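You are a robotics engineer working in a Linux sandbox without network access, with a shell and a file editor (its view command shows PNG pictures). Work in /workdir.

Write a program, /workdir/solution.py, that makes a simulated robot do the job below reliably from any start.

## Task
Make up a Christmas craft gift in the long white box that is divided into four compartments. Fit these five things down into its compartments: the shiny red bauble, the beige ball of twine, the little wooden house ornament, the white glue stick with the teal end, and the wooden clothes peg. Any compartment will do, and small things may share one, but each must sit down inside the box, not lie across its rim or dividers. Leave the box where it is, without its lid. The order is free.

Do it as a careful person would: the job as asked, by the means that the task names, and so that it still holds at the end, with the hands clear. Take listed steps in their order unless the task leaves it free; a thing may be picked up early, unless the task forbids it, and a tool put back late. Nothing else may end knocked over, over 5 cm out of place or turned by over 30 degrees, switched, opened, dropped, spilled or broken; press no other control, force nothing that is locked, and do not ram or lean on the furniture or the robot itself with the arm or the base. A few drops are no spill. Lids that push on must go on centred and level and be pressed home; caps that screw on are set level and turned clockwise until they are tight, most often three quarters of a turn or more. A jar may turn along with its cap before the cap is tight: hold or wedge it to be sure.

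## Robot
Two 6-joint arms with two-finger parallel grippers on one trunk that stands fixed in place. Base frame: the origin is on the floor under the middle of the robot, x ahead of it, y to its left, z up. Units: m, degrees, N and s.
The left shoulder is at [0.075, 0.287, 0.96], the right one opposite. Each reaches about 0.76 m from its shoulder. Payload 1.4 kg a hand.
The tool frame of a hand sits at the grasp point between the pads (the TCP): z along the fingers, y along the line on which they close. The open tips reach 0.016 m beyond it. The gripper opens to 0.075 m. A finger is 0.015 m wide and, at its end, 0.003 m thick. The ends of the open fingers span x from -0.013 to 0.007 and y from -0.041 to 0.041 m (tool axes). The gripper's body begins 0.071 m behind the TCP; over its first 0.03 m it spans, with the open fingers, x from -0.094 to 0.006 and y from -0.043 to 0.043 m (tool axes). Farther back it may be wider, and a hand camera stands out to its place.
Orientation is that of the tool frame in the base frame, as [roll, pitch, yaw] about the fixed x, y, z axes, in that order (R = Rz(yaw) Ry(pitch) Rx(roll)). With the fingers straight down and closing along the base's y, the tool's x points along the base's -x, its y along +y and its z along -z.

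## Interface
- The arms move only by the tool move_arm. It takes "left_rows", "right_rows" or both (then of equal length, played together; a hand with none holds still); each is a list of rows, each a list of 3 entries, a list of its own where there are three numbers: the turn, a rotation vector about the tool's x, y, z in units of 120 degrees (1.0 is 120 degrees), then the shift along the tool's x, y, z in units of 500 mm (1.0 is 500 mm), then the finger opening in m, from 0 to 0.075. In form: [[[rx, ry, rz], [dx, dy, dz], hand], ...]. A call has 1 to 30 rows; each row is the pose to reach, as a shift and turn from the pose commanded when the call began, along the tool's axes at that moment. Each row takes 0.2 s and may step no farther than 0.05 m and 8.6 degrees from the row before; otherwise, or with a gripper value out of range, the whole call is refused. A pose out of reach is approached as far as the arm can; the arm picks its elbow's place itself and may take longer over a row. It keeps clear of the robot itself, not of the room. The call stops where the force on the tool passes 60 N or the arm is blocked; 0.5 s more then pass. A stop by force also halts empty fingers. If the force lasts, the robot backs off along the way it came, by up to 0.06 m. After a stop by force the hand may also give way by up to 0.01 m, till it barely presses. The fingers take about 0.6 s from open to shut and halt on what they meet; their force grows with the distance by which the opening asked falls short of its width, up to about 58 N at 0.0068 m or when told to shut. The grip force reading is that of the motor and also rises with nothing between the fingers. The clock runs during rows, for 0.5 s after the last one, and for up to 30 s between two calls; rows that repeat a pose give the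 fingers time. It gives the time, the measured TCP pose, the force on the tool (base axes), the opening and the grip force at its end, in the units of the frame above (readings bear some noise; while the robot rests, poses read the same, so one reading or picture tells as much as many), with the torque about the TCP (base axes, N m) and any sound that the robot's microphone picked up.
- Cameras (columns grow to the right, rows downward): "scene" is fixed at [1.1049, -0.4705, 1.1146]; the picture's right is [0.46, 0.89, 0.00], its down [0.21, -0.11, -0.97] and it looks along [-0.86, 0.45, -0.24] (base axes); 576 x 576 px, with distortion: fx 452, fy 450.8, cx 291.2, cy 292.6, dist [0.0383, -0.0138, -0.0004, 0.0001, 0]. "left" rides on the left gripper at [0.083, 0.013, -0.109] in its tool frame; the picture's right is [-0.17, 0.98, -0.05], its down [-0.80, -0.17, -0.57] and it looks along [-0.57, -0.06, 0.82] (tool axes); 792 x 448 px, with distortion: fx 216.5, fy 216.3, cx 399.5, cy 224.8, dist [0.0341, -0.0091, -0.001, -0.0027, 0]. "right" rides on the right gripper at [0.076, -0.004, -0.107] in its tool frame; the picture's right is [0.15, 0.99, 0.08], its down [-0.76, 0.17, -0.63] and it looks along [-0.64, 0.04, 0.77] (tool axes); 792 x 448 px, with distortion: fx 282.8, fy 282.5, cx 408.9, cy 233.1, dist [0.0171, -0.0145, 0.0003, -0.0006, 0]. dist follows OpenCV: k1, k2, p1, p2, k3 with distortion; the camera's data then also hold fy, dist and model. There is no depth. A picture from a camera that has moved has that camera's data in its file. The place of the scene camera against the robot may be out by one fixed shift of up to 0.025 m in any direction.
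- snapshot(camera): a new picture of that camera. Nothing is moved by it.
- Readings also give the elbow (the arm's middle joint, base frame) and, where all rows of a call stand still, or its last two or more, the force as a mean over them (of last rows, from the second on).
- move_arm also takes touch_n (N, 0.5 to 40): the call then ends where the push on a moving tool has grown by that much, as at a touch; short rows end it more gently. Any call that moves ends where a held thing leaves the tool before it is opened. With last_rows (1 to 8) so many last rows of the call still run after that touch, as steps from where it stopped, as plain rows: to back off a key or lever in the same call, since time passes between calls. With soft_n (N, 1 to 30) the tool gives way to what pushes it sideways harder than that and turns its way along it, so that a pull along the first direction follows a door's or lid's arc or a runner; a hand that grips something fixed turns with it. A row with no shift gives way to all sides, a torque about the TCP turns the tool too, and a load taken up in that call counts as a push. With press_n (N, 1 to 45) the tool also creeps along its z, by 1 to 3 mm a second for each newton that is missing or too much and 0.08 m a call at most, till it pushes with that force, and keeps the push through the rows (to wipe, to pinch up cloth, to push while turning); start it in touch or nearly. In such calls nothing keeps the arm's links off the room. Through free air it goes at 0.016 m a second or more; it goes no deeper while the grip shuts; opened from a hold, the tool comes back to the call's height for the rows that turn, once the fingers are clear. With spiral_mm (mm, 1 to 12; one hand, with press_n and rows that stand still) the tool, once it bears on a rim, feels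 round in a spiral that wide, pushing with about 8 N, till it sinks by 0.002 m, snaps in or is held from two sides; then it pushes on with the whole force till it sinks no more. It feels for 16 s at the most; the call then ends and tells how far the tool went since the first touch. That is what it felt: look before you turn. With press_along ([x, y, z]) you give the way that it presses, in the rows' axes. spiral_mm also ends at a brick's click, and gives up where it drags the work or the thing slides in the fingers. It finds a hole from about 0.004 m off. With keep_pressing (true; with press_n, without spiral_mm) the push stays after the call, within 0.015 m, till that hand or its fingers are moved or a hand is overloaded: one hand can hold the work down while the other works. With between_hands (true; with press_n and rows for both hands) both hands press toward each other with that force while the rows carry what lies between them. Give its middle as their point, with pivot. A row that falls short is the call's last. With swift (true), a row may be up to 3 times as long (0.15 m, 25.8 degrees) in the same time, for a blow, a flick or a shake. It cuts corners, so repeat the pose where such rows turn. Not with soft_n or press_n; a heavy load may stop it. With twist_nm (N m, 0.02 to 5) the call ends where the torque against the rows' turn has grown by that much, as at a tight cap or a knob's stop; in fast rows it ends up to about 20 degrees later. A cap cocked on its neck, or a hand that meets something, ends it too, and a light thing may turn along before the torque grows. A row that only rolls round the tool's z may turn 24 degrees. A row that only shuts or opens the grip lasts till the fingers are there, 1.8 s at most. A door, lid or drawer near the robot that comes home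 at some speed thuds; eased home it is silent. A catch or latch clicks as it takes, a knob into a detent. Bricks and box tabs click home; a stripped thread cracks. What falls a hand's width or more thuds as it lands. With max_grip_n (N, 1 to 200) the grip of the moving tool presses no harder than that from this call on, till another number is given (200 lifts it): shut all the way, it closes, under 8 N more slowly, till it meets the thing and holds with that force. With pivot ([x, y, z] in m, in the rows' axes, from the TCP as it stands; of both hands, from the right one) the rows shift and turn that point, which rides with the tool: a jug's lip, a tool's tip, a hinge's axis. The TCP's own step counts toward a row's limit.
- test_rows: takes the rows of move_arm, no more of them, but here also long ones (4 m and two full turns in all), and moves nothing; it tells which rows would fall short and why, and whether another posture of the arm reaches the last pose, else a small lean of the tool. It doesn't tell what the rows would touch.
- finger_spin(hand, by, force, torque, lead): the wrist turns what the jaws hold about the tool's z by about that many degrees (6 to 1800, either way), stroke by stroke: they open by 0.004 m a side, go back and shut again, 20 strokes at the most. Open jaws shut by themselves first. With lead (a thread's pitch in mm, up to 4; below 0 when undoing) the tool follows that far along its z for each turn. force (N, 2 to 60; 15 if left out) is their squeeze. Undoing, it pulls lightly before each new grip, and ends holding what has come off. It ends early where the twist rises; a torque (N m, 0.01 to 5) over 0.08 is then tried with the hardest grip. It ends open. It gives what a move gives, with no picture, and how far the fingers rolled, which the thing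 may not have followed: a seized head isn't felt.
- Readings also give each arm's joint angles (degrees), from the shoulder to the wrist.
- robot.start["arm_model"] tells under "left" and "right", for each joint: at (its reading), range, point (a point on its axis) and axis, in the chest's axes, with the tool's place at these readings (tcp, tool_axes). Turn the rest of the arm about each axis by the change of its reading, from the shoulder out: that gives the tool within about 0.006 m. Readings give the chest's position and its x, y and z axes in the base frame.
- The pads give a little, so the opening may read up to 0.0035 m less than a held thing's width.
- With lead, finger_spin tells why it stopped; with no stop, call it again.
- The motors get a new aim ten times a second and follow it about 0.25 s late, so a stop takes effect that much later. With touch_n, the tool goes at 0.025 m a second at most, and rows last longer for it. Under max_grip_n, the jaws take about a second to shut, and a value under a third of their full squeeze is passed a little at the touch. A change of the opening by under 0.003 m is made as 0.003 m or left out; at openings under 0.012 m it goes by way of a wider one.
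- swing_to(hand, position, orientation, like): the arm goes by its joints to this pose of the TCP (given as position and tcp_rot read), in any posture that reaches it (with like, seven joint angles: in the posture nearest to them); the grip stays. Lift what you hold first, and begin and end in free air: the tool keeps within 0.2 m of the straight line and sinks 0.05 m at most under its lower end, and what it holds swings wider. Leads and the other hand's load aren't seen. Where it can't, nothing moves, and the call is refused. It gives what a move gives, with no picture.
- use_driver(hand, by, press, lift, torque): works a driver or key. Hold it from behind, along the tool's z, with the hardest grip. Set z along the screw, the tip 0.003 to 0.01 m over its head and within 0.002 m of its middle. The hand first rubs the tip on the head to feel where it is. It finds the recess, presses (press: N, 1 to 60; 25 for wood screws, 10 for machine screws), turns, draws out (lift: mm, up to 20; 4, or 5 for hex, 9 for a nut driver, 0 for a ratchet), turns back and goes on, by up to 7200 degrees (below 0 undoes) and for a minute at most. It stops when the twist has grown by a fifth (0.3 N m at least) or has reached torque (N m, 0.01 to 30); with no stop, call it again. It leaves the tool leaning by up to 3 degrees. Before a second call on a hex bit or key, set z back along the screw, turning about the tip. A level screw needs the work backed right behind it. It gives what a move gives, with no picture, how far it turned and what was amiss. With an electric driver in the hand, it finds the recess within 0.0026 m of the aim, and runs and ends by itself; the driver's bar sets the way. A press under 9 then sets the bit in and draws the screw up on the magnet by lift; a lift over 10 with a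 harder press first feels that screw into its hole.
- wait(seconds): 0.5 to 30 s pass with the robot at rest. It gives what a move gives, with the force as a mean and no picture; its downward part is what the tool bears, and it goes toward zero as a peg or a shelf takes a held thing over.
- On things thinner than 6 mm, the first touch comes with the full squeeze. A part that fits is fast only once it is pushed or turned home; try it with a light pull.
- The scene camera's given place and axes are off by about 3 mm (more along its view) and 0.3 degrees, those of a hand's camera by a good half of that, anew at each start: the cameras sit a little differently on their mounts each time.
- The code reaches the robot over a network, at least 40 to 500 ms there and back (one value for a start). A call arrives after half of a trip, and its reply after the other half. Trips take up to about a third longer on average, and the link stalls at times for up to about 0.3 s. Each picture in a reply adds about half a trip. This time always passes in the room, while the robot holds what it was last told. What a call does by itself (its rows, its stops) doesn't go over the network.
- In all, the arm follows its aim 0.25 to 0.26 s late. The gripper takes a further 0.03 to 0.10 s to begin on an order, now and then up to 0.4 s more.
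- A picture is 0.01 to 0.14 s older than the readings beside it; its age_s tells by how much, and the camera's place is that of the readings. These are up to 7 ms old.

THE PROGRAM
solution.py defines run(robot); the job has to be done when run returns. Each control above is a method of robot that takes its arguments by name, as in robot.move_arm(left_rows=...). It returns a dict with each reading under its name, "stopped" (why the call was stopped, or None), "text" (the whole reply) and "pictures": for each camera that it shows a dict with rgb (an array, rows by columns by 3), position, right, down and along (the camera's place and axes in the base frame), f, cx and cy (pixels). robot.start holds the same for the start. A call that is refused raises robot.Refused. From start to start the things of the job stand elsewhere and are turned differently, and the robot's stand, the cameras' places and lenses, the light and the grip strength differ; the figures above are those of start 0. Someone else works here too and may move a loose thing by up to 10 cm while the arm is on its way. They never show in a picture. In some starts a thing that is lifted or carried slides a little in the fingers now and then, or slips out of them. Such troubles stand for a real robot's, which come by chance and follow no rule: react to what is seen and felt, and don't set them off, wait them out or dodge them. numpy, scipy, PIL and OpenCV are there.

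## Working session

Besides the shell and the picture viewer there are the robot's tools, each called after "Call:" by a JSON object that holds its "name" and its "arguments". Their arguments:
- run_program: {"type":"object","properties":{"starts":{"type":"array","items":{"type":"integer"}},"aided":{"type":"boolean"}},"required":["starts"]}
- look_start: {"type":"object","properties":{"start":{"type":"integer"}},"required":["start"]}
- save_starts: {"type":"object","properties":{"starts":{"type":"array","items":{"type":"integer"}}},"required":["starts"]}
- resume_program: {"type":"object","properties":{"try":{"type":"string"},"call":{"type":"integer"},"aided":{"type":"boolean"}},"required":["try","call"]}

Start 0 reads:
t: 0.0
left_position: [0.2599, 0.0856, 1.0222]
left_tcp_rot: [180.0, 0.4, 179.8]
left_ft_force: [0.5, 0.0, -0.5]
left_wrist_torque: [0.0, -0.01, 0.0]
left_finger_gap: 0.075
left_grip_force: 0.1
left_joint angles: [41.4, 12.1, 0.0, 81.5, 86.1, 90.2, 41.3]
left_elbow: [0.1159, 0.25, 1.2178]
right_position: [0.2559, -0.4679, 1.0206]
right_tcp_rot: [-179.1, -0.1, 179.8]
right_ft_force: [-0.5, -0.8, -0.3]
right_wrist_torque: [-0.04, 0.01, -0.03]
right_finger_gap: 0.075
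right_grip_force: 0.1
right_joint angles: [-34.6, 4.7, 0.0, 90.5, 84.4, 90.8, -34.4]
right_elbow: [0.0938, -0.3239, 1.223]
chest position: [0.0, -0.0001, 0.9602]
chest axes: [[1.0, 0.0, 0.0], [0.0, 1.0, 0.0], [0.0, 0.0, 1.0]]
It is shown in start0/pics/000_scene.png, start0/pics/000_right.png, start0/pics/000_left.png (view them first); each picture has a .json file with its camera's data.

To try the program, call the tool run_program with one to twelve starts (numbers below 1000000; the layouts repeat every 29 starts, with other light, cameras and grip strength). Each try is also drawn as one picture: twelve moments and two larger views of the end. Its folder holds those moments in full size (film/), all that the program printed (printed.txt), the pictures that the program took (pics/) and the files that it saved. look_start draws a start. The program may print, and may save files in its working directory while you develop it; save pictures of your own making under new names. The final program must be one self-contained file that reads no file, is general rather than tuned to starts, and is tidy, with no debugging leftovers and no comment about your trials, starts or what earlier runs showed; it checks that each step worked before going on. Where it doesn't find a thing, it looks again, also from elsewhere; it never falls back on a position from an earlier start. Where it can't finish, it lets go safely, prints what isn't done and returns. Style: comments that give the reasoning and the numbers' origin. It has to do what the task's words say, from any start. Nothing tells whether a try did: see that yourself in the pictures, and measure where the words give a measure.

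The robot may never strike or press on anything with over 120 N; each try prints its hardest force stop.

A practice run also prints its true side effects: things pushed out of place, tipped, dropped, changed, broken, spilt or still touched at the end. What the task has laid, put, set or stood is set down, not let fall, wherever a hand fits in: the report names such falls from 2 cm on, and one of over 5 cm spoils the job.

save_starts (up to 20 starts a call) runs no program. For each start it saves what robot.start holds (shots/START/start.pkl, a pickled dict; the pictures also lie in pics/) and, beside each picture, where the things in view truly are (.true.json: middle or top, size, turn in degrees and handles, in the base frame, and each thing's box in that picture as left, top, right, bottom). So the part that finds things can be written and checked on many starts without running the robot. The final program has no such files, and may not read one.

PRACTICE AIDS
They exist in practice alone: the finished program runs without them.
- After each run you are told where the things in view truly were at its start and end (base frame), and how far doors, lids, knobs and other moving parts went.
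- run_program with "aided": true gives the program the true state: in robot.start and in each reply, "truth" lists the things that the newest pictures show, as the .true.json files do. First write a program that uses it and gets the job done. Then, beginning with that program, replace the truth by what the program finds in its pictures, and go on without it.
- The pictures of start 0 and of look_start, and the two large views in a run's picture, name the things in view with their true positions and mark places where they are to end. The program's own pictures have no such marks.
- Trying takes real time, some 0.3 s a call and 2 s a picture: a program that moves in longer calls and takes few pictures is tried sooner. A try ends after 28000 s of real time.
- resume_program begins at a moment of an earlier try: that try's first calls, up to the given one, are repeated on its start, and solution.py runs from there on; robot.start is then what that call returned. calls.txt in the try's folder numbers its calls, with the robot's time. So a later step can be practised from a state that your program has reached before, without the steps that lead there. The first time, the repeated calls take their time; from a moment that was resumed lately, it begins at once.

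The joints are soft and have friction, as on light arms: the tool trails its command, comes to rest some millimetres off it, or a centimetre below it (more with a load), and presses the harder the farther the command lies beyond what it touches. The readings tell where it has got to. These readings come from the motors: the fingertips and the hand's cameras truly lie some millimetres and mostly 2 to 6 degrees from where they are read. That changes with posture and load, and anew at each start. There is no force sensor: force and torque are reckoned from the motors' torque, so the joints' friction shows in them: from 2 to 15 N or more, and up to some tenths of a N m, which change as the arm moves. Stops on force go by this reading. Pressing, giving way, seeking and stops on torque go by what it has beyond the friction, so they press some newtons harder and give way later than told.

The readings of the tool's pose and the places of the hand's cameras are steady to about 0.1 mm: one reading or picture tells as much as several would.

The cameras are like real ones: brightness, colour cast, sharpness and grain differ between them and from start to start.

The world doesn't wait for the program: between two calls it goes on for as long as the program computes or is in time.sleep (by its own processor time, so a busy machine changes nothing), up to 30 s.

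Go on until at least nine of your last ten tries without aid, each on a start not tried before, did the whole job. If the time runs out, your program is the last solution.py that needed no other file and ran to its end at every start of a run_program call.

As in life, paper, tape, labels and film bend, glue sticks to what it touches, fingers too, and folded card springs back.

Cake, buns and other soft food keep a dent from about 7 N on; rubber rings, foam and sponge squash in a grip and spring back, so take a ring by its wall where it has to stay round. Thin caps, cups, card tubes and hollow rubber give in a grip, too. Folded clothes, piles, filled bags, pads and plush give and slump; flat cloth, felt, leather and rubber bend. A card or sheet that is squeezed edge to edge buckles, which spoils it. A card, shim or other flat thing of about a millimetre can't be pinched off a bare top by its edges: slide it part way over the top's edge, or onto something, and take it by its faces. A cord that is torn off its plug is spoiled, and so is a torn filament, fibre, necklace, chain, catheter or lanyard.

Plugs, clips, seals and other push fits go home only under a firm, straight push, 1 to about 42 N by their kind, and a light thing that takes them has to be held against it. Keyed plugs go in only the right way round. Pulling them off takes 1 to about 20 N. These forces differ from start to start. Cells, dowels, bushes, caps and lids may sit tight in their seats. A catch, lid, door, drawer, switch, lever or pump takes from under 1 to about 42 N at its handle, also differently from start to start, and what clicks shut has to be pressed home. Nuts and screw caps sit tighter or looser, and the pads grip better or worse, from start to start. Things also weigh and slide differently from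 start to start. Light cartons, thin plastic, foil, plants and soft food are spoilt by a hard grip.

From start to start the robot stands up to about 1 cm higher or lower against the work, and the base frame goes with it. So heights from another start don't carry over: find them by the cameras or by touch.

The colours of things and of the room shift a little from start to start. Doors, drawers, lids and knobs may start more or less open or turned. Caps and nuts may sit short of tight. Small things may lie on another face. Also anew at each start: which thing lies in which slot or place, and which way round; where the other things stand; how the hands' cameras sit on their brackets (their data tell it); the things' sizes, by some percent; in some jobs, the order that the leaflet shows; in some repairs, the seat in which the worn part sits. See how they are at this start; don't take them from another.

```bash
cd /workdir; ls -laR . | head -50; cat start0/pics/*.json; nproc; python3 -c "import cv2, scipy, numpy; print(cv2.__version__, scipy.__version__, numpy.__version__)"; pip list 2>/dev/null
```

```text
.:
total 16
drwxr-xr-x  4 agent agent 4096 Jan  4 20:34 .
drwxr-xr-x 22 root  root  4096 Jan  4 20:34 ..
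drwxr-xr-x  2 agent agent 4096 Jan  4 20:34 pics
drwxr-xr-x  3 agent agent 4096 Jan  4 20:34 start0

./pics:
total 8
drwxr-xr-x 2 agent agent 4096 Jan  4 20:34 .
drwxr-xr-x 4 agent agent 4096 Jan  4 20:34 ..

./start0:
total 12
drwxr-xr-x 3 agent agent 4096 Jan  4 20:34 .
drwxr-xr-x 4 agent agent 4096 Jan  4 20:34 ..
drwxr-xr-x 2 agent agent 4096 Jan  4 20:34 pics

./start0/pics:
total 1380
drwxr-xr-x 2 agent agent   4096 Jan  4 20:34 .
drwxr-xr-x 3 agent agent   4096 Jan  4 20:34 ..
-rw-r--r-- 1 agent agent    277 Jan  1  1970 000_left.json
-rw-r--r-- 1 agent agent 480671 Jan  1  1970 000_left.png
-rw-r--r-- 1 agent agent    279 Jan  1  1970 000_right.json
-rw-r--r-- 1 agent agent 473476 Jan  1  1970 000_right.png
-rw-r--r-- 1 agent agent    276 Jan  1  1970 000_scene.json
-rw-r--r-- 1 agent agent 432165 Jan  1  1970 000_scene.png
{"position": [0.1758, 0.0987, 1.1298], "right": [0.176, 0.9831, 0.0502], "down": [0.7973, -0.1723, 0.5784], "along": [0.5772, -0.0619, -0.8142], "f": 216.5, "cx": 399.5, "cy": 224.8, "fy": 216.3, "dist": [0.0341, -0.0091, -0.001, -0.0027, 0], "model": "radial", "age_s": 0.042}{"position": [0.1808, -0.4703, 1.1294], "right": [-0.1484, 0.9845, -0.0942], "down": [0.7578, 0.1743, 0.6288], "along": [0.6354, 0.0219, -0.7718], "f": 282.8, "cx": 408.9, "cy": 233.1, "fy": 282.5, "dist": [0.0171, -0.0145, 0.0003, -0.0006, 0], "model": "radial", "age_s": 0.035}{"position": [1.1049, -0.4705, 1.1146], "right": [0.4607, 0.8875, 0.0], "down": [0.2117, -0.1099, -0.9711], "along": [-0.8619, 0.4474, -0.2385], "f": 452.0, "cx": 291.2, "cy": 292.6, "fy": 450.8, "dist": [0.0383, -0.0138, -0.0004, 0.0001, 0], "model": "radial", "age_s": 0.03}2
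4.12.0 1.16.1 2.3.5
```

View /workdir/start0/pics/000_scene.png

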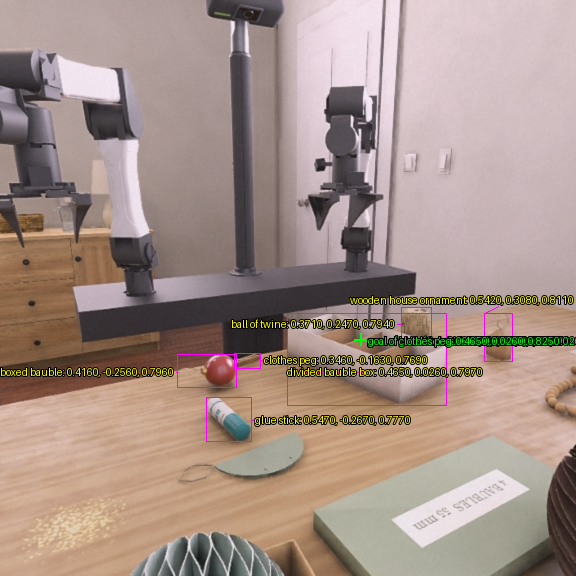

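View /workdir/start0/pics/000_right.png

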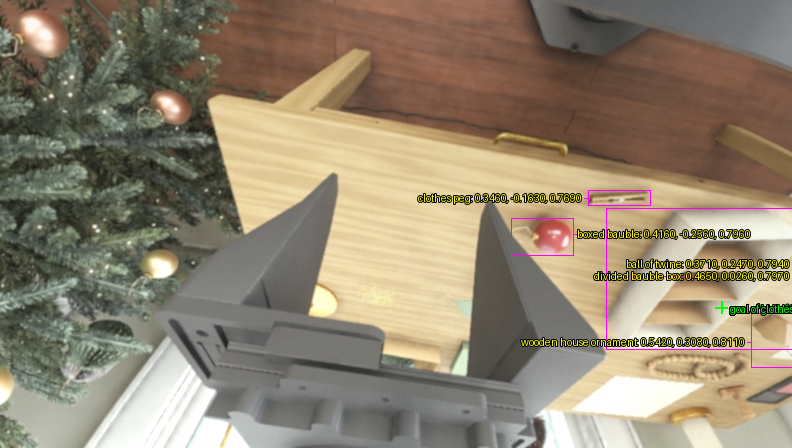

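View /workdir/start0/pics/000_left.png

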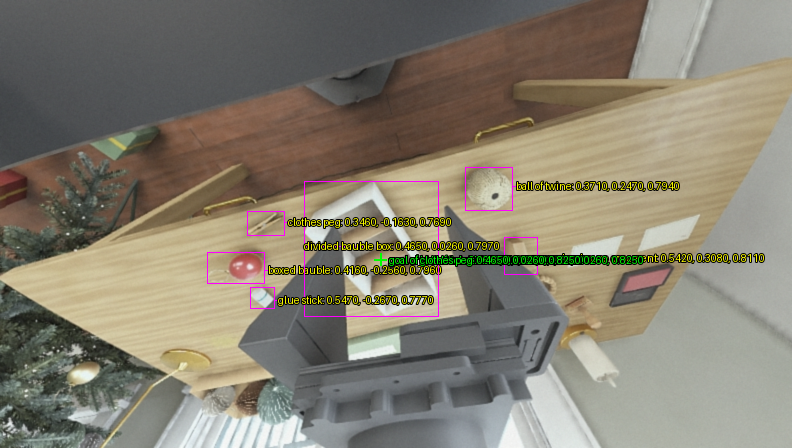

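Call:
{"name": "save_starts", "arguments": {"starts": [0,1,2,3,4,5,6,7,8,9,10,11,12,13,14,15,16,17,18,19]}}

```text
shots/0: start.pkl, pics/000_scene.true.json, pics/000_right.true.json, pics/000_left.true.json
shots/1: start.pkl, pics/000_scene.true.json, pics/000_right.true.json, pics/000_left.true.json
shots/2: start.pkl, pics/000_scene.true.json, pics/000_right.true.json, pics/000_left.true.json
shots/3: start.pkl, pics/000_scene.true.json, pics/000_right.true.json, pics/000_left.true.json
shots/4: start.pkl, pics/000_scene.true.json, pics/000_right.true.json, pics/000_left.true.json
shots/5: start.pkl, pics/000_scene.true.json, pics/000_right.true.json, pics/000_left.true.json
shots/6: start.pkl, pics/000_scene.true.json, pics/000_right.true.json, pics/000_left.true.json
shots/7: start.pkl, pics/000_scene.true.json, pics/000_right.true.json, pics/000_left.true.json
shots/8: start.pkl, pics/000_scene.true.json, pics/000_right.true.json, pics/000_left.true.json
shots/9: start.pkl, pics/000_scene.true.json, pics/000_right.true.json, pics/000_left.true.json
shots/10: start.pkl, pics/000_scene.true.json, pics/000_right.true.json, pics/000_left.true.json
shots/11: start.pkl, pics/000_scene.true.json, pics/000_right.true.json, pics/000_left.true.json
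shots/12: start.pkl, pics/000_scene.true.json, pics/000_right.true.json, pics/000_left.true.json
shots/13: start.pkl, pics/000_scene.true.json, pics/000_right.true.json, pics/000_left.true.json
shots/14: start.pkl, pics/000_scene.true.json, pics/000_right.true.json, pics/000_left.true.json
shots/15: start.pkl, pics/000_scene.true.json, pics/000_right.true.json, pics/000_left.true.json
shots/16: start.pkl, pics/000_scene.true.json, pics/000_right.true.json, pics/000_left.true.json
shots/17: start.pkl, pics/000_scene.true.json, pics/000_right.true.json, pics/000_left.true.json
shots/18: start.pkl, pics/000_scene.true.json, pics/000_right.true.json, pics/000_left.true.json
shots/19: start.pkl, pics/000_scene.true.json, pics/000_right.true.json, pics/000_left.true.json
```

```bash
cd /workdir; ls -R shots | head -40; cat shots/0/pics/*.true.json
```

```text
shots:
0
1
10
11
12
13
14
15
16
17
18
19
2
3
4
5
6
7
8
9

shots/0:
pics
start.pkl

shots/0/pics:
000_left.json
000_left.png
000_left.true.json
000_right.json
000_right.png
000_right.true.json
000_scene.json
000_scene.png
000_scene.true.json

shots/1:
pics
start.pkl
{"time_s": 0.0, "things": [{"name": "boxed bauble", "centre": [0.416, -0.256, 0.796], "size": [0.055, 0.055, 0.102], "yaw": -89.0, "tilt": 80, "foot_top_z": [0.76, 0.832], "box": [207, 252, 264, 283]}, {"name": "divided bauble box", "centre": [0.465, 0.026, 0.797], "size": [0.27, 0.13, 0.066], "yaw": -166.0, "tilt": 0, "foot_top_z": [0.764, 0.83], "box": [304, 181, 438, 316]}, {"name": "ball of twine", "centre": [0.371, 0.247, 0.794], "size": [0.062, 0.062, 0.059], "yaw": -153.0, "tilt": 0, "foot_top_z": [0.764, 0.824], "box": [465, 167, 512, 210]}, {"name": "wooden house ornament", "centre": [0.542, 0.308, 0.811], "size": [0.055, 0.045, 0.095], "yaw": -156.0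, "tilt": 5, "foot_top_z": [0.76, 0.861], "box": [504, 237, 537, 274]}, {"name": "glue stick", "centre": [0.547, -0.267, 0.777], "size": [0.025, 0.024, 0.097], "yaw": -83.0, "tilt": 90, "foot_top_z": [0.762, 0.792], "box": [250, 287, 274, 308]}, {"name": "clothes peg", "centre": [0.346, -0.163, 0.769], "size": [0.073, 0.013, 0.01], "yaw": -73.0, "tilt": 0, "foot_top_z": [0.765, 0.774], "box": [247, 211, 284, 235]}]}{"time_s": 0.0, "things": [{"name": "boxed bauble", "centre": [0.416, -0.256, 0.796], "size": [0.055, 0.055, 0.102], "yaw": -89.0, "tilt": 80, "foot_top_z": [0.76, 0.832], "box": [511, 218, 573, 255]}, {"name": "divided bauble box", "centre": [0.465, 0.026, 0.797], "size": [0.27, 0.13, 0.066], "yaw": -166.0, "tilt": 0, "foot_top_z": [0.764, 0.83], "box": [606, 208, 806, 349]}, {"name": "ball of twine", "centre": [0.371, 0.247, 0.794], "size": [0.062, 0.062, 0.059], "yaw": -153.0, "tilt": 0, "foot_top_z": [0.764, 0.824], "box": [807, 243, 865, 294]}, {"name": "wooden house ornament", "centre": [0.542, 0.308, 0.811], "size": [0.055, 0.045, 0.095], "yaw": -156.0, "tilt": 5, "foot_top_z": [0.76, 0.861], "box": [751, 313, 805, 367]}, {"name": "glue stick", "centre": [0.547, -0.267, 0.777], "size": [0.025, 0.024, 0.097], "yaw": -83.0, "tilt": 90, "foot_top_z": [0.762, 0.792]}, {"name": "clothes peg", "centre": [0.346, -0.163, 0.769], "size": [0.073, 0.013, 0.01], "yaw": -73.0, "tilt": 0, "foot_top_z": [0.765, 0.774], "box": [588, 190, 650, 205]}]}{"time_s": 0.0, "things": [{"name": "boxed bauble", "centre": [0.416, -0.256, 0.796], "size": [0.055, 0.055, 0.102], "yaw": -89.0, "tilt": 80, "foot_top_z": [0.76, 0.832], "box": [177, 354, 236, 387]}, {"name": "divided bauble box", "centre": [0.465, 0.026, 0.797], "size": [0.27, 0.13, 0.066], "yaw": -166.0, "tilt": 0, "foot_top_z":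 [0.764, 0.83], "box": [287, 313, 446, 405]}, {"name": "ball of twine", "centre": [0.371, 0.247, 0.794], "size": [0.062, 0.062, 0.059], "yaw": -153.0, "tilt": 0, "foot_top_z": [0.764, 0.824], "box": [401, 307, 431, 339]}, {"name": "wooden house ornament", "centre": [0.542, 0.308, 0.811], "size": [0.055, 0.045, 0.095], "yaw": -156.0, "tilt": 5, "foot_top_z": [0.76, 0.861], "box": [484, 313, 512, 361]}, {"name": "glue stick", "centre": [0.547, -0.267, 0.777], "size": [0.025, 0.024, 0.097], "yaw": -83.0, "tilt": 90, "foot_top_z": [0.762, 0.792], "box": [206, 397, 251, 441]}, {"name": "clothes peg", "centre": [0.346, -0.163, 0.769], "size": [0.073, 0.013, 0.01], "yaw": -73.0, "tilt": 0, "foot_top_z": [0.765, 0.774], "box": [234, 353, 260, 368]}]}
```

Call:
{"name": "save_starts", "arguments": {"starts": [20,21,22,23,24,25,26,27,28,29,30,31,32,33,34,35,36,37,38,39]}}

```text
shots/20: start.pkl, pics/000_scene.true.json, pics/000_right.true.json, pics/000_left.true.json
shots/21: start.pkl, pics/000_scene.true.json, pics/000_right.true.json, pics/000_left.true.json
shots/22: start.pkl, pics/000_scene.true.json, pics/000_right.true.json, pics/000_left.true.json
shots/23: start.pkl, pics/000_scene.true.json, pics/000_right.true.json, pics/000_left.true.json
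shots/24: start.pkl, pics/000_scene.true.json, pics/000_right.true.json, pics/000_left.true.json
shots/25: start.pkl, pics/000_scene.true.json, pics/000_right.true.json, pics/000_left.true.json
shots/26: start.pkl, pics/000_scene.true.json, pics/000_right.true.json, pics/000_left.true.json
shots/27: start.pkl, pics/000_scene.true.json, pics/000_right.true.json, pics/000_left.true.json
shots/28: start.pkl, pics/000_scene.true.json, pics/000_right.true.json, pics/000_left.true.json
shots/29: start.pkl, pics/000_scene.true.json, pics/000_right.true.json, pics/000_left.true.json
shots/30: start.pkl, pics/000_scene.true.json, pics/000_right.true.json, pics/000_left.true.json
shots/31: start.pkl, pics/000_scene.true.json, pics/000_right.true.json, pics/000_left.true.json
shots/32: start.pkl, pics/000_scene.true.json, pics/000_right.true.json, pics/000_left.true.json
shots/33: start.pkl, pics/000_scene.true.json, pics/000_right.true.json, pics/000_left.true.json
shots/34: start.pkl, pics/000_scene.true.json, pics/000_right.true.json, pics/000_left.true.json
shots/35: start.pkl, pics/000_scene.true.json, pics/000_right.true.json, pics/000_left.true.json
shots/36: start.pkl, pics/000_scene.true.json, pics/000_right.true.json, pics/000_left.true.json
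shots/37: start.pkl, pics/000_scene.true.json, pics/000_right.true.json, pics/000_left.true.json
shots/38: start.pkl, pics/000_scene.true.json, pics/000_right.true.json, pics/000_left.true.json
shots/39: start.pkl, pics/000_scene.true.json, pics/000_right.true.json, pics/000_left.true.json
```

```bash
cd /workdir; mkdir -p dev; cat > dev/tr.py <<'E'
import json,glob,pickle
def truth(s):
    d={}
    for f in glob.glob(f'/workdir/shots/{s}/pics/*.true.json'):
        for t in json.load(open(f))['things']: d[t['name']]=t
    return d
if __name__=='__main__':
    import os
    S=sorted(int(x) for x in os.listdir('/workdir/shots'))
    for n in truth(0):
        print(n)
        for s in S:
            t=truth(s).get(n)
            print('  ',s,t and (t['centre'],t['size'],t['yaw'],t['tilt'],t['foot_top_z']))
E
python3 dev/tr.py; python3 -c "
import pickle
d=pickle.load(open('shots/0/start.pkl','rb'))
for k,v in d.items():
    if k=='pictures':
        for c,p in v.items(): print(c,{a:(b if a!='rgb' else (b.shape,b.dtype)) for a,b in p.items()})
    else: print(k,repr(v))
"
```

```text
boxed bauble
   0 ([0.416, -0.256, 0.796], [0.055, 0.055, 0.102], -89.0, 80, [0.76, 0.832])
   1 ([0.481, -0.17, 0.797], [0.055, 0.055, 0.102], -88.0, 80, [0.761, 0.833])
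   2 ([0.433, -0.257, 0.79], [0.055, 0.055, 0.102], -97.0, 80, [0.754, 0.826])
   3 ([0.485, -0.189, 0.798], [0.055, 0.055, 0.102], -85.0, 80, [0.763, 0.834])
   4 ([0.409, -0.315, 0.787], [0.055, 0.055, 0.102], -95.0, 80, [0.751, 0.823])
   5 ([0.378, -0.33, 0.791], [0.055, 0.055, 0.102], -97.0, 80, [0.756, 0.827])
   6 ([0.466, -0.275, 0.787], [0.055, 0.055, 0.102], -93.0, 81, [0.752, 0.823])
   7 ([0.465, -0.239, 0.791], [0.055, 0.055, 0.102], -91.0, 80, [0.755, 0.827])
   8 ([0.415, -0.211, 0.799], [0.055, 0.055, 0.102], -90.0, 80, [0.764, 0.835])
   9 ([0.403, -0.267, 0.789], [0.055, 0.055, 0.102], -94.0, 80, [0.754, 0.825])
   10 ([0.473, -0.249, 0.794], [0.055, 0.055, 0.102], -89.0, 80, [0.758, 0.83])
   11 ([0.433, -0.267, 0.785], [0.055, 0.055, 0.102], -92.0, 80, [0.749, 0.821])
   12 ([0.423, -0.311, 0.797], [0.055, 0.055, 0.102], -95.0, 81, [0.762, 0.833])
   13 ([0.448, -0.266, 0.783], [0.055, 0.055, 0.102], -92.0, 80, [0.747, 0.819])
   14 ([0.433, -0.224, 0.783], [0.055, 0.055, 0.102], -94.0, 80, [0.747, 0.819])
   15 ([0.513, -0.241, 0.788], [0.055, 0.055, 0.102], -86.0, 80, [0.753, 0.824])
   16 ([0.413, -0.22, 0.783], [0.055, 0.055, 0.102], -95.0, 80, [0.747, 0.819])
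   17 ([0.47, -0.275, 0.795], [0.055, 0.055, 0.102], -89.0, 80, [0.759, 0.831])
   18 ([0.446, -0.286, 0.796], [0.055, 0.055, 0.102], -91.0, 80, [0.76, 0.832])
   19 ([0.457, -0.238, 0.785], [0.055, 0.055, 0.102], -85.0, 80, [0.75, 0.821])
   20 ([0.5, -0.254, 0.8], [0.055, 0.055, 0.102], -87.0, 80, [0.764, 0.836])
   21 ([0.48, -0.217, 0.792], [0.055, 0.055, 0.102], -84.0, 80, [0.756, 0.828])
   22 ([0.378, -0.296, 0.792], [0.055, 0.055, 0.102], -96.0, 80, [0.756, 0.828])
   23 ([0.473, -0.219, 0.8], [0.055, 0.055, 0.102], -87.0, 80, [0.764, 0.836])
   24 ([0.469, -0.148, 0.791], [0.055, 0.055, 0.102], -86.0, 81, [0.756, 0.826])
   25 ([0.483, -0.215, 0.786], [0.055, 0.055, 0.102], -86.0, 80, [0.75, 0.822])
   26 ([0.455, -0.202, 0.801], [0.055, 0.055, 0.102], -90.0, 80, [0.765, 0.836])
   27 ([0.453, -0.259, 0.793], [0.055, 0.055, 0.102], -95.0, 80, [0.757, 0.829])
   28 ([0.511, -0.179, 0.793], [0.055, 0.055, 0.102], -83.0, 80, [0.757, 0.829])
   29 ([0.416, -0.256, 0.796], [0.055, 0.055, 0.102], -89.0, 80, [0.76, 0.832])
   30 ([0.481, -0.17, 0.797], [0.055, 0.055, 0.102], -88.0, 80, [0.761, 0.833])
   31 ([0.433, -0.257, 0.789], [0.055, 0.055, 0.102], -97.0, 81, [0.754, 0.825])
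   32 ([0.485, -0.189, 0.798], [0.055, 0.055, 0.102], -85.0, 80, [0.763, 0.834])
   33 ([0.409, -0.315, 0.787], [0.055, 0.055, 0.102], -95.0, 80, [0.751, 0.823])
   34 ([0.378, -0.33, 0.791], [0.055, 0.055, 0.102], -97.0, 80, [0.756, 0.827])
   35 ([0.466, -0.274, 0.787], [0.055, 0.055, 0.102], -93.0, 80, [0.751, 0.823])
   36 ([0.465, -0.239, 0.791], [0.055, 0.055, 0.102], -91.0, 80, [0.755, 0.827])
   37 ([0.415, -0.211, 0.799], [0.055, 0.055, 0.102], -90.0, 80, [0.763, 0.835])
   38 ([0.403, -0.267, 0.789], [0.055, 0.055, 0.102], -94.0, 80, [0.754, 0.825])
   39 ([0.473, -0.249, 0.794], [0.055, 0.055, 0.102], -89.0, 80, [0.758, 0.829])
divided bauble box
   0 ([0.465, 0.026, 0.797], [0.27, 0.13, 0.066], -166.0, 0, [0.764, 0.83])
   1 ([0.449, 0.119, 0.799], [0.27, 0.13, 0.066], -97.0, 0, [0.766, 0.832])
   2 ([0.537, -0.044, 0.791], [0.27, 0.13, 0.066], -166.0, 0, [0.758, 0.824])
   3 ([0.528, 0.12, 0.8], [0.27, 0.13, 0.066], 174.0, 0, [0.767, 0.833])
   4 ([0.463, 0.001, 0.788], [0.27, 0.13, 0.066], 40.0, 0, [0.755, 0.821])
   5 ([0.476, -0.086, 0.793], [0.27, 0.13, 0.066], 8.0, 0, [0.76, 0.826])
   6 ([0.643, -0.037, 0.789], [0.27, 0.13, 0.066], 37.0, 0, [0.756, 0.822])
   7 ([0.623, -0.029, 0.793], [0.27, 0.13, 0.066], 177.0, 0, [0.76, 0.826])
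   8 ([0.517, 0.05, 0.801], [0.27, 0.13, 0.066], 167.0, 0, [0.768, 0.834])
   9 ([0.515, -0.052, 0.791], [0.27, 0.13, 0.066], 83.0, 0, [0.758, 0.824])
   10 ([0.502, -0.036, 0.795], [0.27, 0.13, 0.066], 93.0, 0, [0.762, 0.828])
   11 ([0.608, -0.039, 0.786], [0.27, 0.13, 0.066], 123.0, 0, [0.753, 0.819])
   12 ([0.556, -0.135, 0.799], [0.27, 0.13, 0.066], 3.0, 0, [0.766, 0.832])
   13 ([0.626, -0.064, 0.785], [0.27, 0.13, 0.066], -178.0, 0, [0.752, 0.818])
   14 ([0.537, -0.064, 0.784], [0.27, 0.13, 0.066], -177.0, 0, [0.751, 0.817])
   15 ([0.576, -0.06, 0.79], [0.27, 0.13, 0.066], 16.0, 0, [0.757, 0.823])
   16 ([0.439, 0.058, 0.784], [0.27, 0.13, 0.066], 92.0, 0, [0.751, 0.817])
   17 ([0.607, -0.046, 0.796], [0.27, 0.13, 0.066], 128.0, 0, [0.763, 0.829])
   18 ([0.58, -0.048, 0.797], [0.27, 0.13, 0.066], 43.0, 0, [0.764, 0.83])
   19 ([0.569, -0.074, 0.787], [0.27, 0.13, 0.066], 6.0, 0, [0.754, 0.82])
   20 ([0.557, 0.015, 0.802], [0.27, 0.13, 0.066], 153.0, 0, [0.769, 0.835])
   21 ([0.58, -0.002, 0.793], [0.27, 0.13, 0.066], -162.0, 0, [0.76, 0.826])
   22 ([0.498, -0.091, 0.793], [0.27, 0.13, 0.066], 21.0, 0, [0.76, 0.826])
   23 ([0.593, -0.023, 0.801], [0.27, 0.13, 0.066], 31.0, 0, [0.768, 0.834])
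   24 ([0.611, 0.111, 0.793], [0.27, 0.13, 0.066], 28.0, 0, [0.76, 0.826])
   25 ([0.6, 0.057, 0.787], [0.27, 0.13, 0.066], 160.0, 0, [0.754, 0.82])
   26 ([0.551, 0.057, 0.802], [0.27, 0.13, 0.066], 22.0, 0, [0.769, 0.835])
   27 ([0.553, -0.03, 0.794], [0.27, 0.13, 0.066], -63.0, 0, [0.761, 0.827])
   28 ([0.549, 0.035, 0.795], [0.27, 0.13, 0.066], -84.0, 0, [0.762, 0.828])
   29 ([0.465, 0.026, 0.797], [0.27, 0.13, 0.066], -166.0, 0, [0.764, 0.83])
   30 ([0.449, 0.119, 0.799], [0.27, 0.13, 0.066], -97.0, 0, [0.766, 0.832])
   31 ([0.537, -0.044, 0.791], [0.27, 0.13, 0.066], -166.0, 0, [0.758, 0.824])
   32 ([0.528, 0.12, 0.8], [0.27, 0.13, 0.066], 174.0, 0, [0.767, 0.833])
   33 ([0.463, 0.001, 0.788], [0.27, 0.13, 0.066], 40.0, 0, [0.755, 0.821])
   34 ([0.476, -0.086, 0.793], [0.27, 0.13, 0.066], 8.0, 0, [0.76, 0.826])
   35 ([0.643, -0.037, 0.789], [0.27, 0.13, 0.066], 37.0, 0, [0.756, 0.822])
   36 ([0.623, -0.029, 0.793], [0.27, 0.13, 0.066], 177.0, 0, [0.76, 0.826])
   37 ([0.517, 0.05, 0.801], [0.27, 0.13, 0.066], 167.0, 0, [0.768, 0.834])
   38 ([0.515, -0.052, 0.791], [0.27, 0.13, 0.066], 83.0, 0, [0.758, 0.824])
   39 ([0.502, -0.036, 0.795], [0.27, 0.13, 0.066], 93.0, 0, [0.762, 0.828])
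ball of twine
   0 ([0.371, 0.247, 0.794], [0.062, 0.062, 0.059], -153.0, 0, [0.764, 0.824])
   1 ([0.442, 0.364, 0.795], [0.062, 0.062, 0.059], -64.0, 0, [0.766, 0.825])
   2 ([0.429, 0.22, 0.788], [0.062, 0.062, 0.059], -5.0, 0, [0.758, 0.818])
   3 ([0.451, 0.367, 0.797], [0.062, 0.062, 0.059], 117.0, 0, [0.767, 0.826])
   4 ([0.501, 0.243, 0.785], [0.062, 0.062, 0.059], 22.0, 0, [0.755, 0.815])
   5 ([0.397, 0.159, 0.79], [0.062, 0.062, 0.059], 134.0, 0, [0.76, 0.819])
   6 ([0.457, 0.188, 0.786], [0.062, 0.062, 0.059], -7.0, 0, [0.756, 0.815])
   7 ([0.524, 0.231, 0.79], [0.062, 0.062, 0.059], 107.0, 0, [0.76, 0.819])
   8 ([0.383, 0.287, 0.798], [0.062, 0.062, 0.059], -53.0, 0, [0.768, 0.827])
   9 ([0.414, 0.292, 0.788], [0.062, 0.062, 0.059], -134.0, 0, [0.758, 0.817])
   10 ([0.592, 0.147, 0.792], [0.062, 0.062, 0.059], 156.0, 0, [0.762, 0.822])
   11 ([0.395, 0.195, 0.783], [0.062, 0.062, 0.059], 160.0, 0, [0.753, 0.813])
   12 ([0.472, 0.144, 0.796], [0.062, 0.062, 0.059], 47.0, 0, [0.766, 0.825])
   13 ([0.427, 0.277, 0.781], [0.062, 0.062, 0.059], -159.0, 0, [0.752, 0.811])
   14 ([0.509, 0.354, 0.781], [0.062, 0.062, 0.059], -133.0, 0, [0.751, 0.811])
   15 ([0.441, 0.353, 0.787], [0.062, 0.062, 0.059], -163.0, 0, [0.757, 0.816])
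   16 ([0.504, 0.243, 0.781], [0.062, 0.062, 0.059], 137.0, 0, [0.751, 0.811])
   17 ([0.451, 0.174, 0.793], [0.062, 0.062, 0.059], -170.0, 0, [0.763, 0.823])
   18 ([0.457, 0.242, 0.794], [0.062, 0.062, 0.059], -176.0, 0, [0.764, 0.824])
   19 ([0.358, 0.184, 0.784], [0.062, 0.062, 0.059], 171.0, 0, [0.754, 0.813])
   20 ([0.424, 0.255, 0.798], [0.062, 0.062, 0.059], 98.0, 0, [0.769, 0.828])
   21 ([0.509, 0.194, 0.79], [0.062, 0.062, 0.059], -135.0, 0, [0.76, 0.82])
   22 ([0.528, 0.137, 0.79], [0.062, 0.062, 0.059], 40.0, 0, [0.76, 0.82])
   23 ([0.386, 0.258, 0.798], [0.062, 0.062, 0.059], 106.0, 0, [0.768, 0.828])
   24 ([0.438, 0.409, 0.79], [0.062, 0.062, 0.059], -8.0, 0, [0.76, 0.819])
   25 ([0.51, 0.353, 0.784], [0.062, 0.062, 0.059], -70.0, 0, [0.754, 0.813])
   26 ([0.524, 0.292, 0.799], [0.062, 0.062, 0.059], -12.0, 0, [0.769, 0.828])
   27 ([0.446, 0.229, 0.791], [0.062, 0.062, 0.059], 144.0, 0, [0.761, 0.821])
   28 ([0.38, 0.368, 0.791], [0.062, 0.062, 0.059], -177.0, 0, [0.762, 0.821])
   29 ([0.371, 0.247, 0.794], [0.062, 0.062, 0.059], -153.0, 0, [0.764, 0.824])
   30 ([0.442, 0.364, 0.795], [0.062, 0.062, 0.059], -64.0, 0, [0.766, 0.825])
   31 ([0.429, 0.22, 0.788], [0.062, 0.062, 0.059], -5.0, 0, [0.758, 0.818])
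   32 ([0.451, 0.367, 0.797], [0.062, 0.062, 0.059], 117.0, 0, [0.767, 0.826])
   33 ([0.501, 0.243, 0.785], [0.062, 0.062, 0.059], 22.0, 0, [0.755, 0.815])
   34 ([0.397, 0.159, 0.79], [0.062, 0.062, 0.059], 134.0, 0, [0.76, 0.819])
   35 ([0.457, 0.188, 0.786], [0.062, 0.062, 0.059], -7.0, 0, [0.756, 0.815])
   36 ([0.524, 0.231, 0.79], [0.062, 0.062, 0.059], 107.0, 0, [0.76, 0.819])
   37 ([0.383, 0.287, 0.798], [0.062, 0.062, 0.059], -53.0, 0, [0.768, 0.827])
   38 ([0.414, 0.292, 0.788], [0.062, 0.062, 0.059], -134.0, 0, [0.758, 0.817])
   39 ([0.592, 0.147, 0.792], [0.062, 0.062, 0.059], 156.0, 0, [0.762, 0.822])
wooden house ornament
   0 ([0.542, 0.308, 0.811], [0.055, 0.045, 0.095], -156.0, 5, [0.76, 0.861])
   1 ([0.622, 0.165, 0.812], [0.055, 0.045, 0.095], -134.0, 5, [0.762, 0.862])
   2 ([0.585, 0.241, 0.804], [0.055, 0.045, 0.095], 20.0, 5, [0.754, 0.855])
   3 ([0.538, 0.379, 0.813], [0.055, 0.045, 0.095], 115.0, 5, [0.763, 0.863])
   4 ([0.678, 0.022, 0.801], [0.055, 0.045, 0.095], 37.0, 5, [0.751, 0.852])
   5 ([0.578, 0.118, 0.806], [0.055, 0.045, 0.095], 150.0, 5, [0.756, 0.857])
   6 ([0.504, 0.274, 0.802], [0.055, 0.045, 0.095], -80.0, 5, [0.752, 0.852])
   7 ([0.632, 0.231, 0.806], [0.055, 0.045, 0.095], 7.0, 5, [0.756, 0.856])
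   8 ([0.649, 0.223, 0.814], [0.055, 0.045, 0.095], -99.0, 5, [0.764, 0.864])
   9 ([0.519, 0.286, 0.804], [0.055, 0.045, 0.095], 90.0, 5, [0.754, 0.854])
   10 ([0.601, 0.303, 0.808], [0.055, 0.045, 0.095], 103.0, 5, [0.758, 0.859])
   11 ([0.557, 0.217, 0.8], [0.055, 0.045, 0.095], 52.0, 5, [0.749, 0.85])
   12 ([0.68, 0.048, 0.812], [0.055, 0.045, 0.095], 38.0, 5, [0.762, 0.863])
   13 ([0.63, 0.107, 0.798], [0.055, 0.045, 0.095], 73.0, 5, [0.748, 0.848])
   14 ([0.605, 0.18, 0.797], [0.055, 0.045, 0.095], 113.0, 5, [0.747, 0.848])
   15 ([0.594, 0.226, 0.803], [0.055, 0.045, 0.095], 26.0, 5, [0.753, 0.854])
   16 ([0.615, 0.093, 0.797], [0.055, 0.045, 0.095], 158.0, 5, [0.747, 0.848])
   17 ([0.635, 0.148, 0.81], [0.055, 0.045, 0.095], 91.0, 5, [0.759, 0.86])
   18 ([0.58, 0.168, 0.811], [0.055, 0.045, 0.095], -118.0, 5, [0.76, 0.861])
   19 ([0.619, 0.135, 0.8], [0.055, 0.045, 0.095], -61.0, 5, [0.75, 0.851])
   20 ([0.535, 0.304, 0.815], [0.055, 0.045, 0.095], -27.0, 5, [0.765, 0.865])
   21 ([0.622, 0.238, 0.806], [0.055, 0.045, 0.095], -11.0, 5, [0.756, 0.857])
   22 ([0.554, 0.27, 0.807], [0.055, 0.045, 0.095], 106.0, 5, [0.756, 0.857])
   23 ([0.717, 0.207, 0.815], [0.055, 0.045, 0.095], -148.0, 5, [0.764, 0.865])
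   24 ([0.489, 0.287, 0.806], [0.055, 0.045, 0.095], -151.0, 5, [0.756, 0.856])
   25 ([0.474, 0.256, 0.8], [0.055, 0.045, 0.095], -153.0, 5, [0.75, 0.851])
   26 ([0.615, 0.24, 0.815], [0.055, 0.045, 0.095], 97.0, 5, [0.765, 0.866])
   27 ([0.599, 0.251, 0.807], [0.055, 0.045, 0.095], 157.0, 5, [0.757, 0.858])
   28 ([0.651, 0.2, 0.808], [0.055, 0.045, 0.095], 1.0, 5, [0.758, 0.858])
   29 ([0.541, 0.308, 0.811], [0.055, 0.045, 0.095], -156.0, 5, [0.76, 0.861])
   30 ([0.622, 0.165, 0.812], [0.055, 0.045, 0.095], -134.0, 5, [0.762, 0.862])
   31 ([0.585, 0.241, 0.804], [0.055, 0.045, 0.095], 20.0, 5, [0.754, 0.855])
   32 ([0.538, 0.378, 0.813], [0.055, 0.045, 0.095], 115.0, 5, [0.763, 0.863])
   33 ([0.678, 0.022, 0.801], [0.055, 0.045, 0.095], 37.0, 5, [0.751, 0.852])
   34 ([0.578, 0.118, 0.806], [0.055, 0.045, 0.095], 150.0, 5, [0.756, 0.857])
   35 ([0.504, 0.274, 0.802], [0.055, 0.045, 0.095], -80.0, 5, [0.752, 0.852])
   36 ([0.632, 0.231, 0.806], [0.055, 0.045, 0.095], 7.0, 5, [0.756, 0.856])
   37 ([0.649, 0.223, 0.814], [0.055, 0.045, 0.095], -99.0, 5, [0.764, 0.864])
   38 ([0.519, 0.286, 0.804], [0.055, 0.045, 0.095], 90.0, 5, [0.754, 0.854])
   39 ([0.601, 0.303, 0.808], [0.055, 0.045, 0.095], 103.0, 5, [0.758, 0.859])
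glue stick
   0 ([0.547, -0.267, 0.777], [0.025, 0.024, 0.097], -83.0, 90, [0.762, 0.792])
   1 ([0.625, -0.168, 0.778], [0.025, 0.024, 0.097], -94.0, 90, [0.763, 0.793])
   2 ([0.56, -0.288, 0.77], [0.025, 0.024, 0.097], -86.0, 90, [0.755, 0.785])
   3 ([0.634, -0.189, 0.78], [0.025, 0.024, 0.097], -96.0, 89, [0.765, 0.795])
   4 ([0.553, -0.352, 0.768], [0.025, 0.024, 0.097], -87.0, 89, [0.752, 0.784])
   5 ([0.522, -0.362, 0.772], [0.025, 0.024, 0.097], -100.0, 90, [0.757, 0.787])
   6 ([0.614, -0.307, 0.768], [0.025, 0.024, 0.097], -91.0, 90, [0.753, 0.783])
   7 ([0.598, -0.269, 0.772], [0.025, 0.024, 0.097], -91.0, 90, [0.757, 0.787])
   8 ([0.559, -0.239, 0.78], [0.025, 0.024, 0.097], -94.0, 90, [0.765, 0.795])
   9 ([0.532, -0.287, 0.77], [0.025, 0.024, 0.097], -100.0, 90, [0.755, 0.785])
   10 ([0.605, -0.258, 0.774], [0.025, 0.024, 0.097], -102.0, 90, [0.759, 0.789])
   11 ([0.56, -0.279, 0.766], [0.025, 0.024, 0.097], -80.0, 90, [0.751, 0.781])
   12 ([0.546, -0.334, 0.778], [0.025, 0.024, 0.097], -80.0, 90, [0.763, 0.793])
   13 ([0.58, -0.285, 0.764], [0.025, 0.024, 0.097], -74.0, 90, [0.749, 0.779])
   14 ([0.557, -0.247, 0.763], [0.025, 0.024, 0.097], -79.0, 90, [0.748, 0.778])
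   15 ([0.646, -0.242, 0.769], [0.025, 0.024, 0.097], -95.0, 90, [0.754, 0.784])
   16 ([0.542, -0.242, 0.763], [0.025, 0.024, 0.097], -84.0, 90, [0.748, 0.778])
   17 ([0.604, -0.305, 0.775], [0.025, 0.024, 0.097], -96.0, 90, [0.761, 0.79])
   18 ([0.58, -0.301, 0.777], [0.025, 0.024, 0.097], -108.0, 90, [0.762, 0.791])
   19 ([0.595, -0.233, 0.766], [0.025, 0.024, 0.097], -66.0, 90, [0.751, 0.781])
   20 ([0.646, -0.256, 0.781], [0.025, 0.024, 0.097], -104.0, 90, [0.766, 0.796])
   21 ([0.633, -0.214, 0.772], [0.025, 0.024, 0.097], -80.0, 90, [0.757, 0.787])
   22 ([0.52, -0.322, 0.773], [0.025, 0.024, 0.097], -84.0, 90, [0.758, 0.788])
   23 ([0.621, -0.227, 0.781], [0.025, 0.024, 0.097], -95.0, 89, [0.766, 0.797])
   24 ([0.616, -0.165, 0.772], [0.025, 0.024, 0.097], -91.0, 90, [0.757, 0.787])
   25 ([0.613, -0.234, 0.766], [0.025, 0.024, 0.097], -86.0, 90, [0.751, 0.781])
   26 ([0.594, -0.22, 0.781], [0.025, 0.024, 0.097], -90.0, 90, [0.766, 0.796])
   27 ([0.579, -0.289, 0.773], [0.025, 0.024, 0.097], -105.0, 90, [0.758, 0.788])
   28 ([0.652, -0.188, 0.774], [0.025, 0.024, 0.097], -100.0, 90, [0.759, 0.789])
   29 ([0.547, -0.267, 0.777], [0.025, 0.024, 0.097], -83.0, 90, [0.762, 0.792])
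   30 ([0.625, -0.168, 0.778], [0.025, 0.024, 0.097], -94.0, 90, [0.763, 0.793])
   31 ([0.56, -0.288, 0.77], [0.025, 0.024, 0.097], -86.0, 90, [0.755, 0.785])
   32 ([0.635, -0.19, 0.78], [0.025, 0.024, 0.097], -96.0, 89, [0.765, 0.795])
   33 ([0.553, -0.351, 0.768], [0.025, 0.024, 0.097], -87.0, 89, [0.752, 0.784])
   34 ([0.522, -0.362, 0.772], [0.025, 0.024, 0.097], -100.0, 90, [0.757, 0.787])
   35 ([0.614, -0.307, 0.768], [0.025, 0.024, 0.097], -91.0, 90, [0.753, 0.783])
   36 ([0.598, -0.269, 0.772], [0.025, 0.024, 0.097], -91.0, 90, [0.757, 0.787])
   37 ([0.559, -0.239, 0.78], [0.025, 0.024, 0.097], -94.0, 90, [0.765, 0.795])
   38 ([0.532, -0.287, 0.77], [0.025, 0.024, 0.097], -100.0, 90, [0.755, 0.785])
   39 ([0.605, -0.258, 0.774], [0.025, 0.024, 0.097], -102.0, 90, [0.759, 0.789])
clothes peg
   0 ([0.346, -0.163, 0.769], [0.073, 0.013, 0.01], -73.0, 0, [0.765, 0.774])
   1 ([0.483, -0.095, 0.771], [0.074, 0.013, 0.01], -166.0, 0, [0.766, 0.776])
   2 ([0.388, -0.2, 0.763], [0.072, 0.012, 0.01], 89.0, 0, [0.758, 0.768])
   3 ([0.386, -0.028, 0.772], [0.074, 0.013, 0.011], 77.0, 0, [0.767, 0.777])
   4 ([0.375, -0.179, 0.76], [0.073, 0.013, 0.01], -102.0, 0, [0.755, 0.765])
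   5 ([0.32, -0.238, 0.765], [0.069, 0.012, 0.01], -173.0, 0, [0.76, 0.77])
   6 ([0.389, -0.181, 0.76], [0.073, 0.013, 0.009], 81.0, 0, [0.756, 0.765])
   7 ([0.394, -0.054, 0.765], [0.075, 0.013, 0.01], -100.0, 0, [0.76, 0.77])
   8 ([0.332, -0.06, 0.773], [0.077, 0.013, 0.011], 106.0, 0, [0.768, 0.778])
   9 ([0.375, -0.154, 0.763], [0.075, 0.013, 0.01], 154.0, 0, [0.758, 0.768])
   10 ([0.403, -0.234, 0.767], [0.077, 0.013, 0.01], -92.0, 0, [0.762, 0.772])
   11 ([0.411, -0.113, 0.759], [0.069, 0.012, 0.01], 0.0, 0, [0.753, 0.764])
   12 ([0.354, -0.203, 0.771], [0.068, 0.012, 0.01], 60.0, 0, [0.766, 0.776])
   13 ([0.495, -0.189, 0.757], [0.07, 0.012, 0.01], 162.0, 0, [0.752, 0.762])
   14 ([0.357, -0.228, 0.756], [0.074, 0.013, 0.01], -97.0, 0, [0.751, 0.761])
   15 ([0.445, -0.233, 0.762], [0.068, 0.012, 0.01], -86.0, 0, [0.757, 0.767])
   16 ([0.354, -0.146, 0.756], [0.072, 0.012, 0.01], -79.0, 0, [0.751, 0.761])
   17 ([0.414, -0.122, 0.769], [0.072, 0.012, 0.011], -32.0, 0, [0.763, 0.774])
   18 ([0.39, -0.11, 0.769], [0.072, 0.012, 0.009], 149.0, 0, [0.764, 0.774])
   19 ([0.386, -0.262, 0.759], [0.067, 0.012, 0.01], -21.0, 0, [0.754, 0.764])
   20 ([0.558, -0.184, 0.774], [0.071, 0.012, 0.01], 108.0, 0, [0.769, 0.779])
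   21 ([0.407, -0.087, 0.765], [0.075, 0.013, 0.01], -71.0, 0, [0.76, 0.77])
   22 ([0.316, -0.313, 0.766], [0.069, 0.012, 0.01], -87.0, 0, [0.76, 0.771])
   23 ([0.406, -0.116, 0.773], [0.07, 0.012, 0.01], -84.0, 0, [0.768, 0.778])
   24 ([0.415, -0.043, 0.765], [0.074, 0.013, 0.01], 157.0, 0, [0.76, 0.77])
   25 ([0.406, -0.075, 0.759], [0.069, 0.012, 0.01], -90.0, 0, [0.754, 0.764])
   26 ([0.414, -0.096, 0.774], [0.074, 0.013, 0.01], -169.0, 0, [0.769, 0.779])
   27 ([0.385, -0.192, 0.766], [0.07, 0.012, 0.01], 54.0, 0, [0.761, 0.771])
   28 ([0.427, -0.194, 0.767], [0.074, 0.013, 0.01], -76.0, 0, [0.762, 0.772])
   29 ([0.346, -0.163, 0.769], [0.073, 0.013, 0.01], -73.0, 0, [0.765, 0.774])
   30 ([0.483, -0.095, 0.771], [0.074, 0.013, 0.01], -166.0, 0, [0.766, 0.776])
   31 ([0.388, -0.2, 0.763], [0.072, 0.012, 0.01], 89.0, 0, [0.758, 0.768])
   32 ([0.386, -0.028, 0.772], [0.074, 0.013, 0.011], 77.0, 0, [0.767, 0.777])
   33 ([0.375, -0.179, 0.76], [0.073, 0.013, 0.01], -102.0, 0, [0.755, 0.765])
   34 ([0.32, -0.238, 0.765], [0.069, 0.012, 0.01], -173.0, 0, [0.76, 0.77])
   35 ([0.389, -0.181, 0.76], [0.073, 0.013, 0.009], 81.0, 0, [0.756, 0.765])
   36 ([0.394, -0.054, 0.765], [0.075, 0.013, 0.01], -100.0, 0, [0.76, 0.77])
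   37 ([0.332, -0.06, 0.773], [0.077, 0.013, 0.011], 106.0, 0, [0.768, 0.778])
   38 ([0.375, -0.154, 0.763], [0.075, 0.013, 0.01], 154.0, 0, [0.758, 0.768])
   39 ([0.403, -0.234, 0.767], [0.077, 0.013, 0.01], -92.0, 0, [0.762, 0.772])
stopped None
text 't: 0.0\nleft_position: [0.2599, 0.0856, 1.0222]\nleft_tcp_rot: [180.0, 0.4, 179.8]\nleft_ft_force: [0.5, 0.0, -0.5]\nleft_wrist_torque: [0.0, -0.01, 0.0]\nleft_finger_gap: 0.075\nleft_grip_force: 0.1\nleft_joint angles: [41.4, 12.1, 0.0, 81.5, 86.1, 90.2, 41.3]\nleft_elbow: [0.1159, 0.25, 1.2178]\nright_position: [0.2559, -0.4679, 1.0206]\nright_tcp_rot: [-179.1, -0.1, 179.8]\nright_ft_force: [-0.5, -0.8, -0.3]\nright_wrist_torque: [-0.04, 0.01, -0.03]\nright_finger_gap: 0.075\nright_grip_force: 0.1\nright_joint angles: [-34.6, 4.7, 0.0, 90.5, 84.4, 90.8, -34.4]\nright_elbow: [0.0938, -0.3239, 1.223]\nchest position: [0.0, -0.0001, 0.9602]\nchest axes: [[1.0, 0.0, 0.0], [0.0, 1.0, 0.0], [0.0, 0.0, 1.0]]'
t 0.0
left_position [0.2599, 0.0856, 1.0222]
left_tcp_rot [180.0, 0.4, 179.8]
left_ft_force [0.5, 0.0, -0.5]
left_wrist_torque [0.0, -0.01, 0.0]
left_finger_gap 0.075
left_grip_force 0.1
left_joint angles [41.4, 12.1, 0.0, 81.5, 86.1, 90.2, 41.3]
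left_elbow [0.1159, 0.25, 1.2178]
right_position [0.2559, -0.4679, 1.0206]
right_tcp_rot [-179.1, -0.1, 179.8]
right_ft_force [-0.5, -0.8, -0.3]
right_wrist_torque [-0.04, 0.01, -0.03]
right_finger_gap 0.075
right_grip_force 0.1
right_joint angles [-34.6, 4.7, 0.0, 90.5, 84.4, 90.8, -34.4]
right_elbow [0.0938, -0.3239, 1.223]
chest position [0.0, -0.0001, 0.9602]
chest axes [[1.0, 0.0, 0.0], [0.0, 1.0, 0.0], [0.0, 0.0, 1.0]]
scene {'position': array([ 1.1049, -0.4705,  1.1146]), 'right': array([0.4607, 0.8875, 0.    ]), 'down': array([ 0.2117, -0.1099, -0.9711]), 'along': array([-0.8619,  0.4474, -0.2385]), 'f': 452.0, 'cx': 291.2, 'cy': 292.6, 'fy': 450.8, 'dist': array([ 0.0383, -0.0138, -0.0004,  0.0001,  0.    ]), 'model': 'radial', 'age_s': 0.03, 'rgb': ((576, 576, 3), dtype('uint8'))}
right {'position': array([ 0.1808, -0.4703,  1.1294]), 'right': array([-0.1484,  0.9845, -0.0942]), 'down': array([0.7578, 0.1743, 0.6288]), 'along': array([ 0.6354,  0.0219, -0.7718]), 'f': 282.8, 'cx': 408.9, 'cy': 233.1, 'fy': 282.5, 'dist': array([ 0.0171, -0.0145,  0.0003, -0.0006,  0.    ]), 'model': 'radial', 'age_s': 0.035, 'rgb': ((448, 792, 3), dtype('uint8'))}
left {'position': array([0.1758, 0.0987, 1.1298]), 'right': array([0.176 , 0.9831, 0.0502]), 'down': array([ 0.7973, -0.1723,  0.5784]), 'along': array([ 0.5772, -0.0619, -0.8142]), 'f': 216.5, 'cx': 399.5, 'cy': 224.8, 'fy': 216.3, 'dist': array([ 0.0341, -0.0091, -0.001 , -0.0027,  0.    ]), 'model': 'radial', 'age_s': 0.042, 'rgb': ((448, 792, 3), dtype('uint8'))}
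arm_model {'left': {'at': [41.45, 12.08, 0.0, 81.48, 86.11, 90.22, 41.29], 'range': [[-148.0, 173.0], [-88.0, 118.0], [0.0, 0.0], [2.0, 175.0], [-88.0, 88.0], [2.0, 178.0], [-118.0, 118.0]], 'point': [[0.06, 0.3, -0.0409], [0.075, 0.2867, 0.0], [0.075, 0.2867, 0.0], [0.1164, 0.2502, 0.2582], [0.3025, 0.0858, 0.3028], [0.3324, 0.0594, 0.229], [0.303, 0.0855, 0.1935]], 'axis': [[0.0, 0.0, -1.0], [0.662, 0.7495, 0.0], [0.0, 0.0, 0.0], [0.662, 0.7495, 0.0], [0.662, 0.7495, 0.0], [0.7495, -0.6619, 0.0057], [-0.0069, 0.0009, 1.0]], 'slides': [False, False, False, False, False, False, False], 'tcp': [0.2599, 0.0856, 0.0622], 'tool_axes': [[-1.0, 0.0028, -0.0069], [0.0028, 1.0, -0.0008], [0.0069, -0.0009, -1.0]]}, 'right': {'at': [-34.59, 4.7, 0.0, 90.45, 84.4, 90.76, -34.41], 'range': [[-148.0, 173.0], [-88.0, 118.0], [0.0, 0.0], [2.0, 175.0], [-88.0, 88.0], [2.0, 178.0], [-118.0, 118.0]], 'point': [[0.06, -0.3, -0.0409], [0.0765, -0.3113, 0.0], [0.0765, -0.3113, 0.0], [0.0943, -0.3236, 0.2631], [0.2996, -0.4652, 0.3009], [0.3326, -0.488, 0.2272], [0.3, -0.4661, 0.1916]], 'axis': [[0.0, 0.0, 1.0], [0.5677, 0.8232, 0.0], [0.0, 0.0, 0.0], [0.5677, 0.8232, 0.0], [0.5677, 0.8232, 0.0], [-0.8232, 0.5677, -0.0077], [-0.0012, -0.0153, -0.9999]], 'slides': [False, False, False, False, False, False, False], 'tcp': [0.2559, -0.468, 0.0606], 'tool_axes': [[-1.0, 0.0033, 0.0011], [0.0032, 0.9999, -0.0153], [-0.0012, -0.0153, -0.9999]]}}
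```

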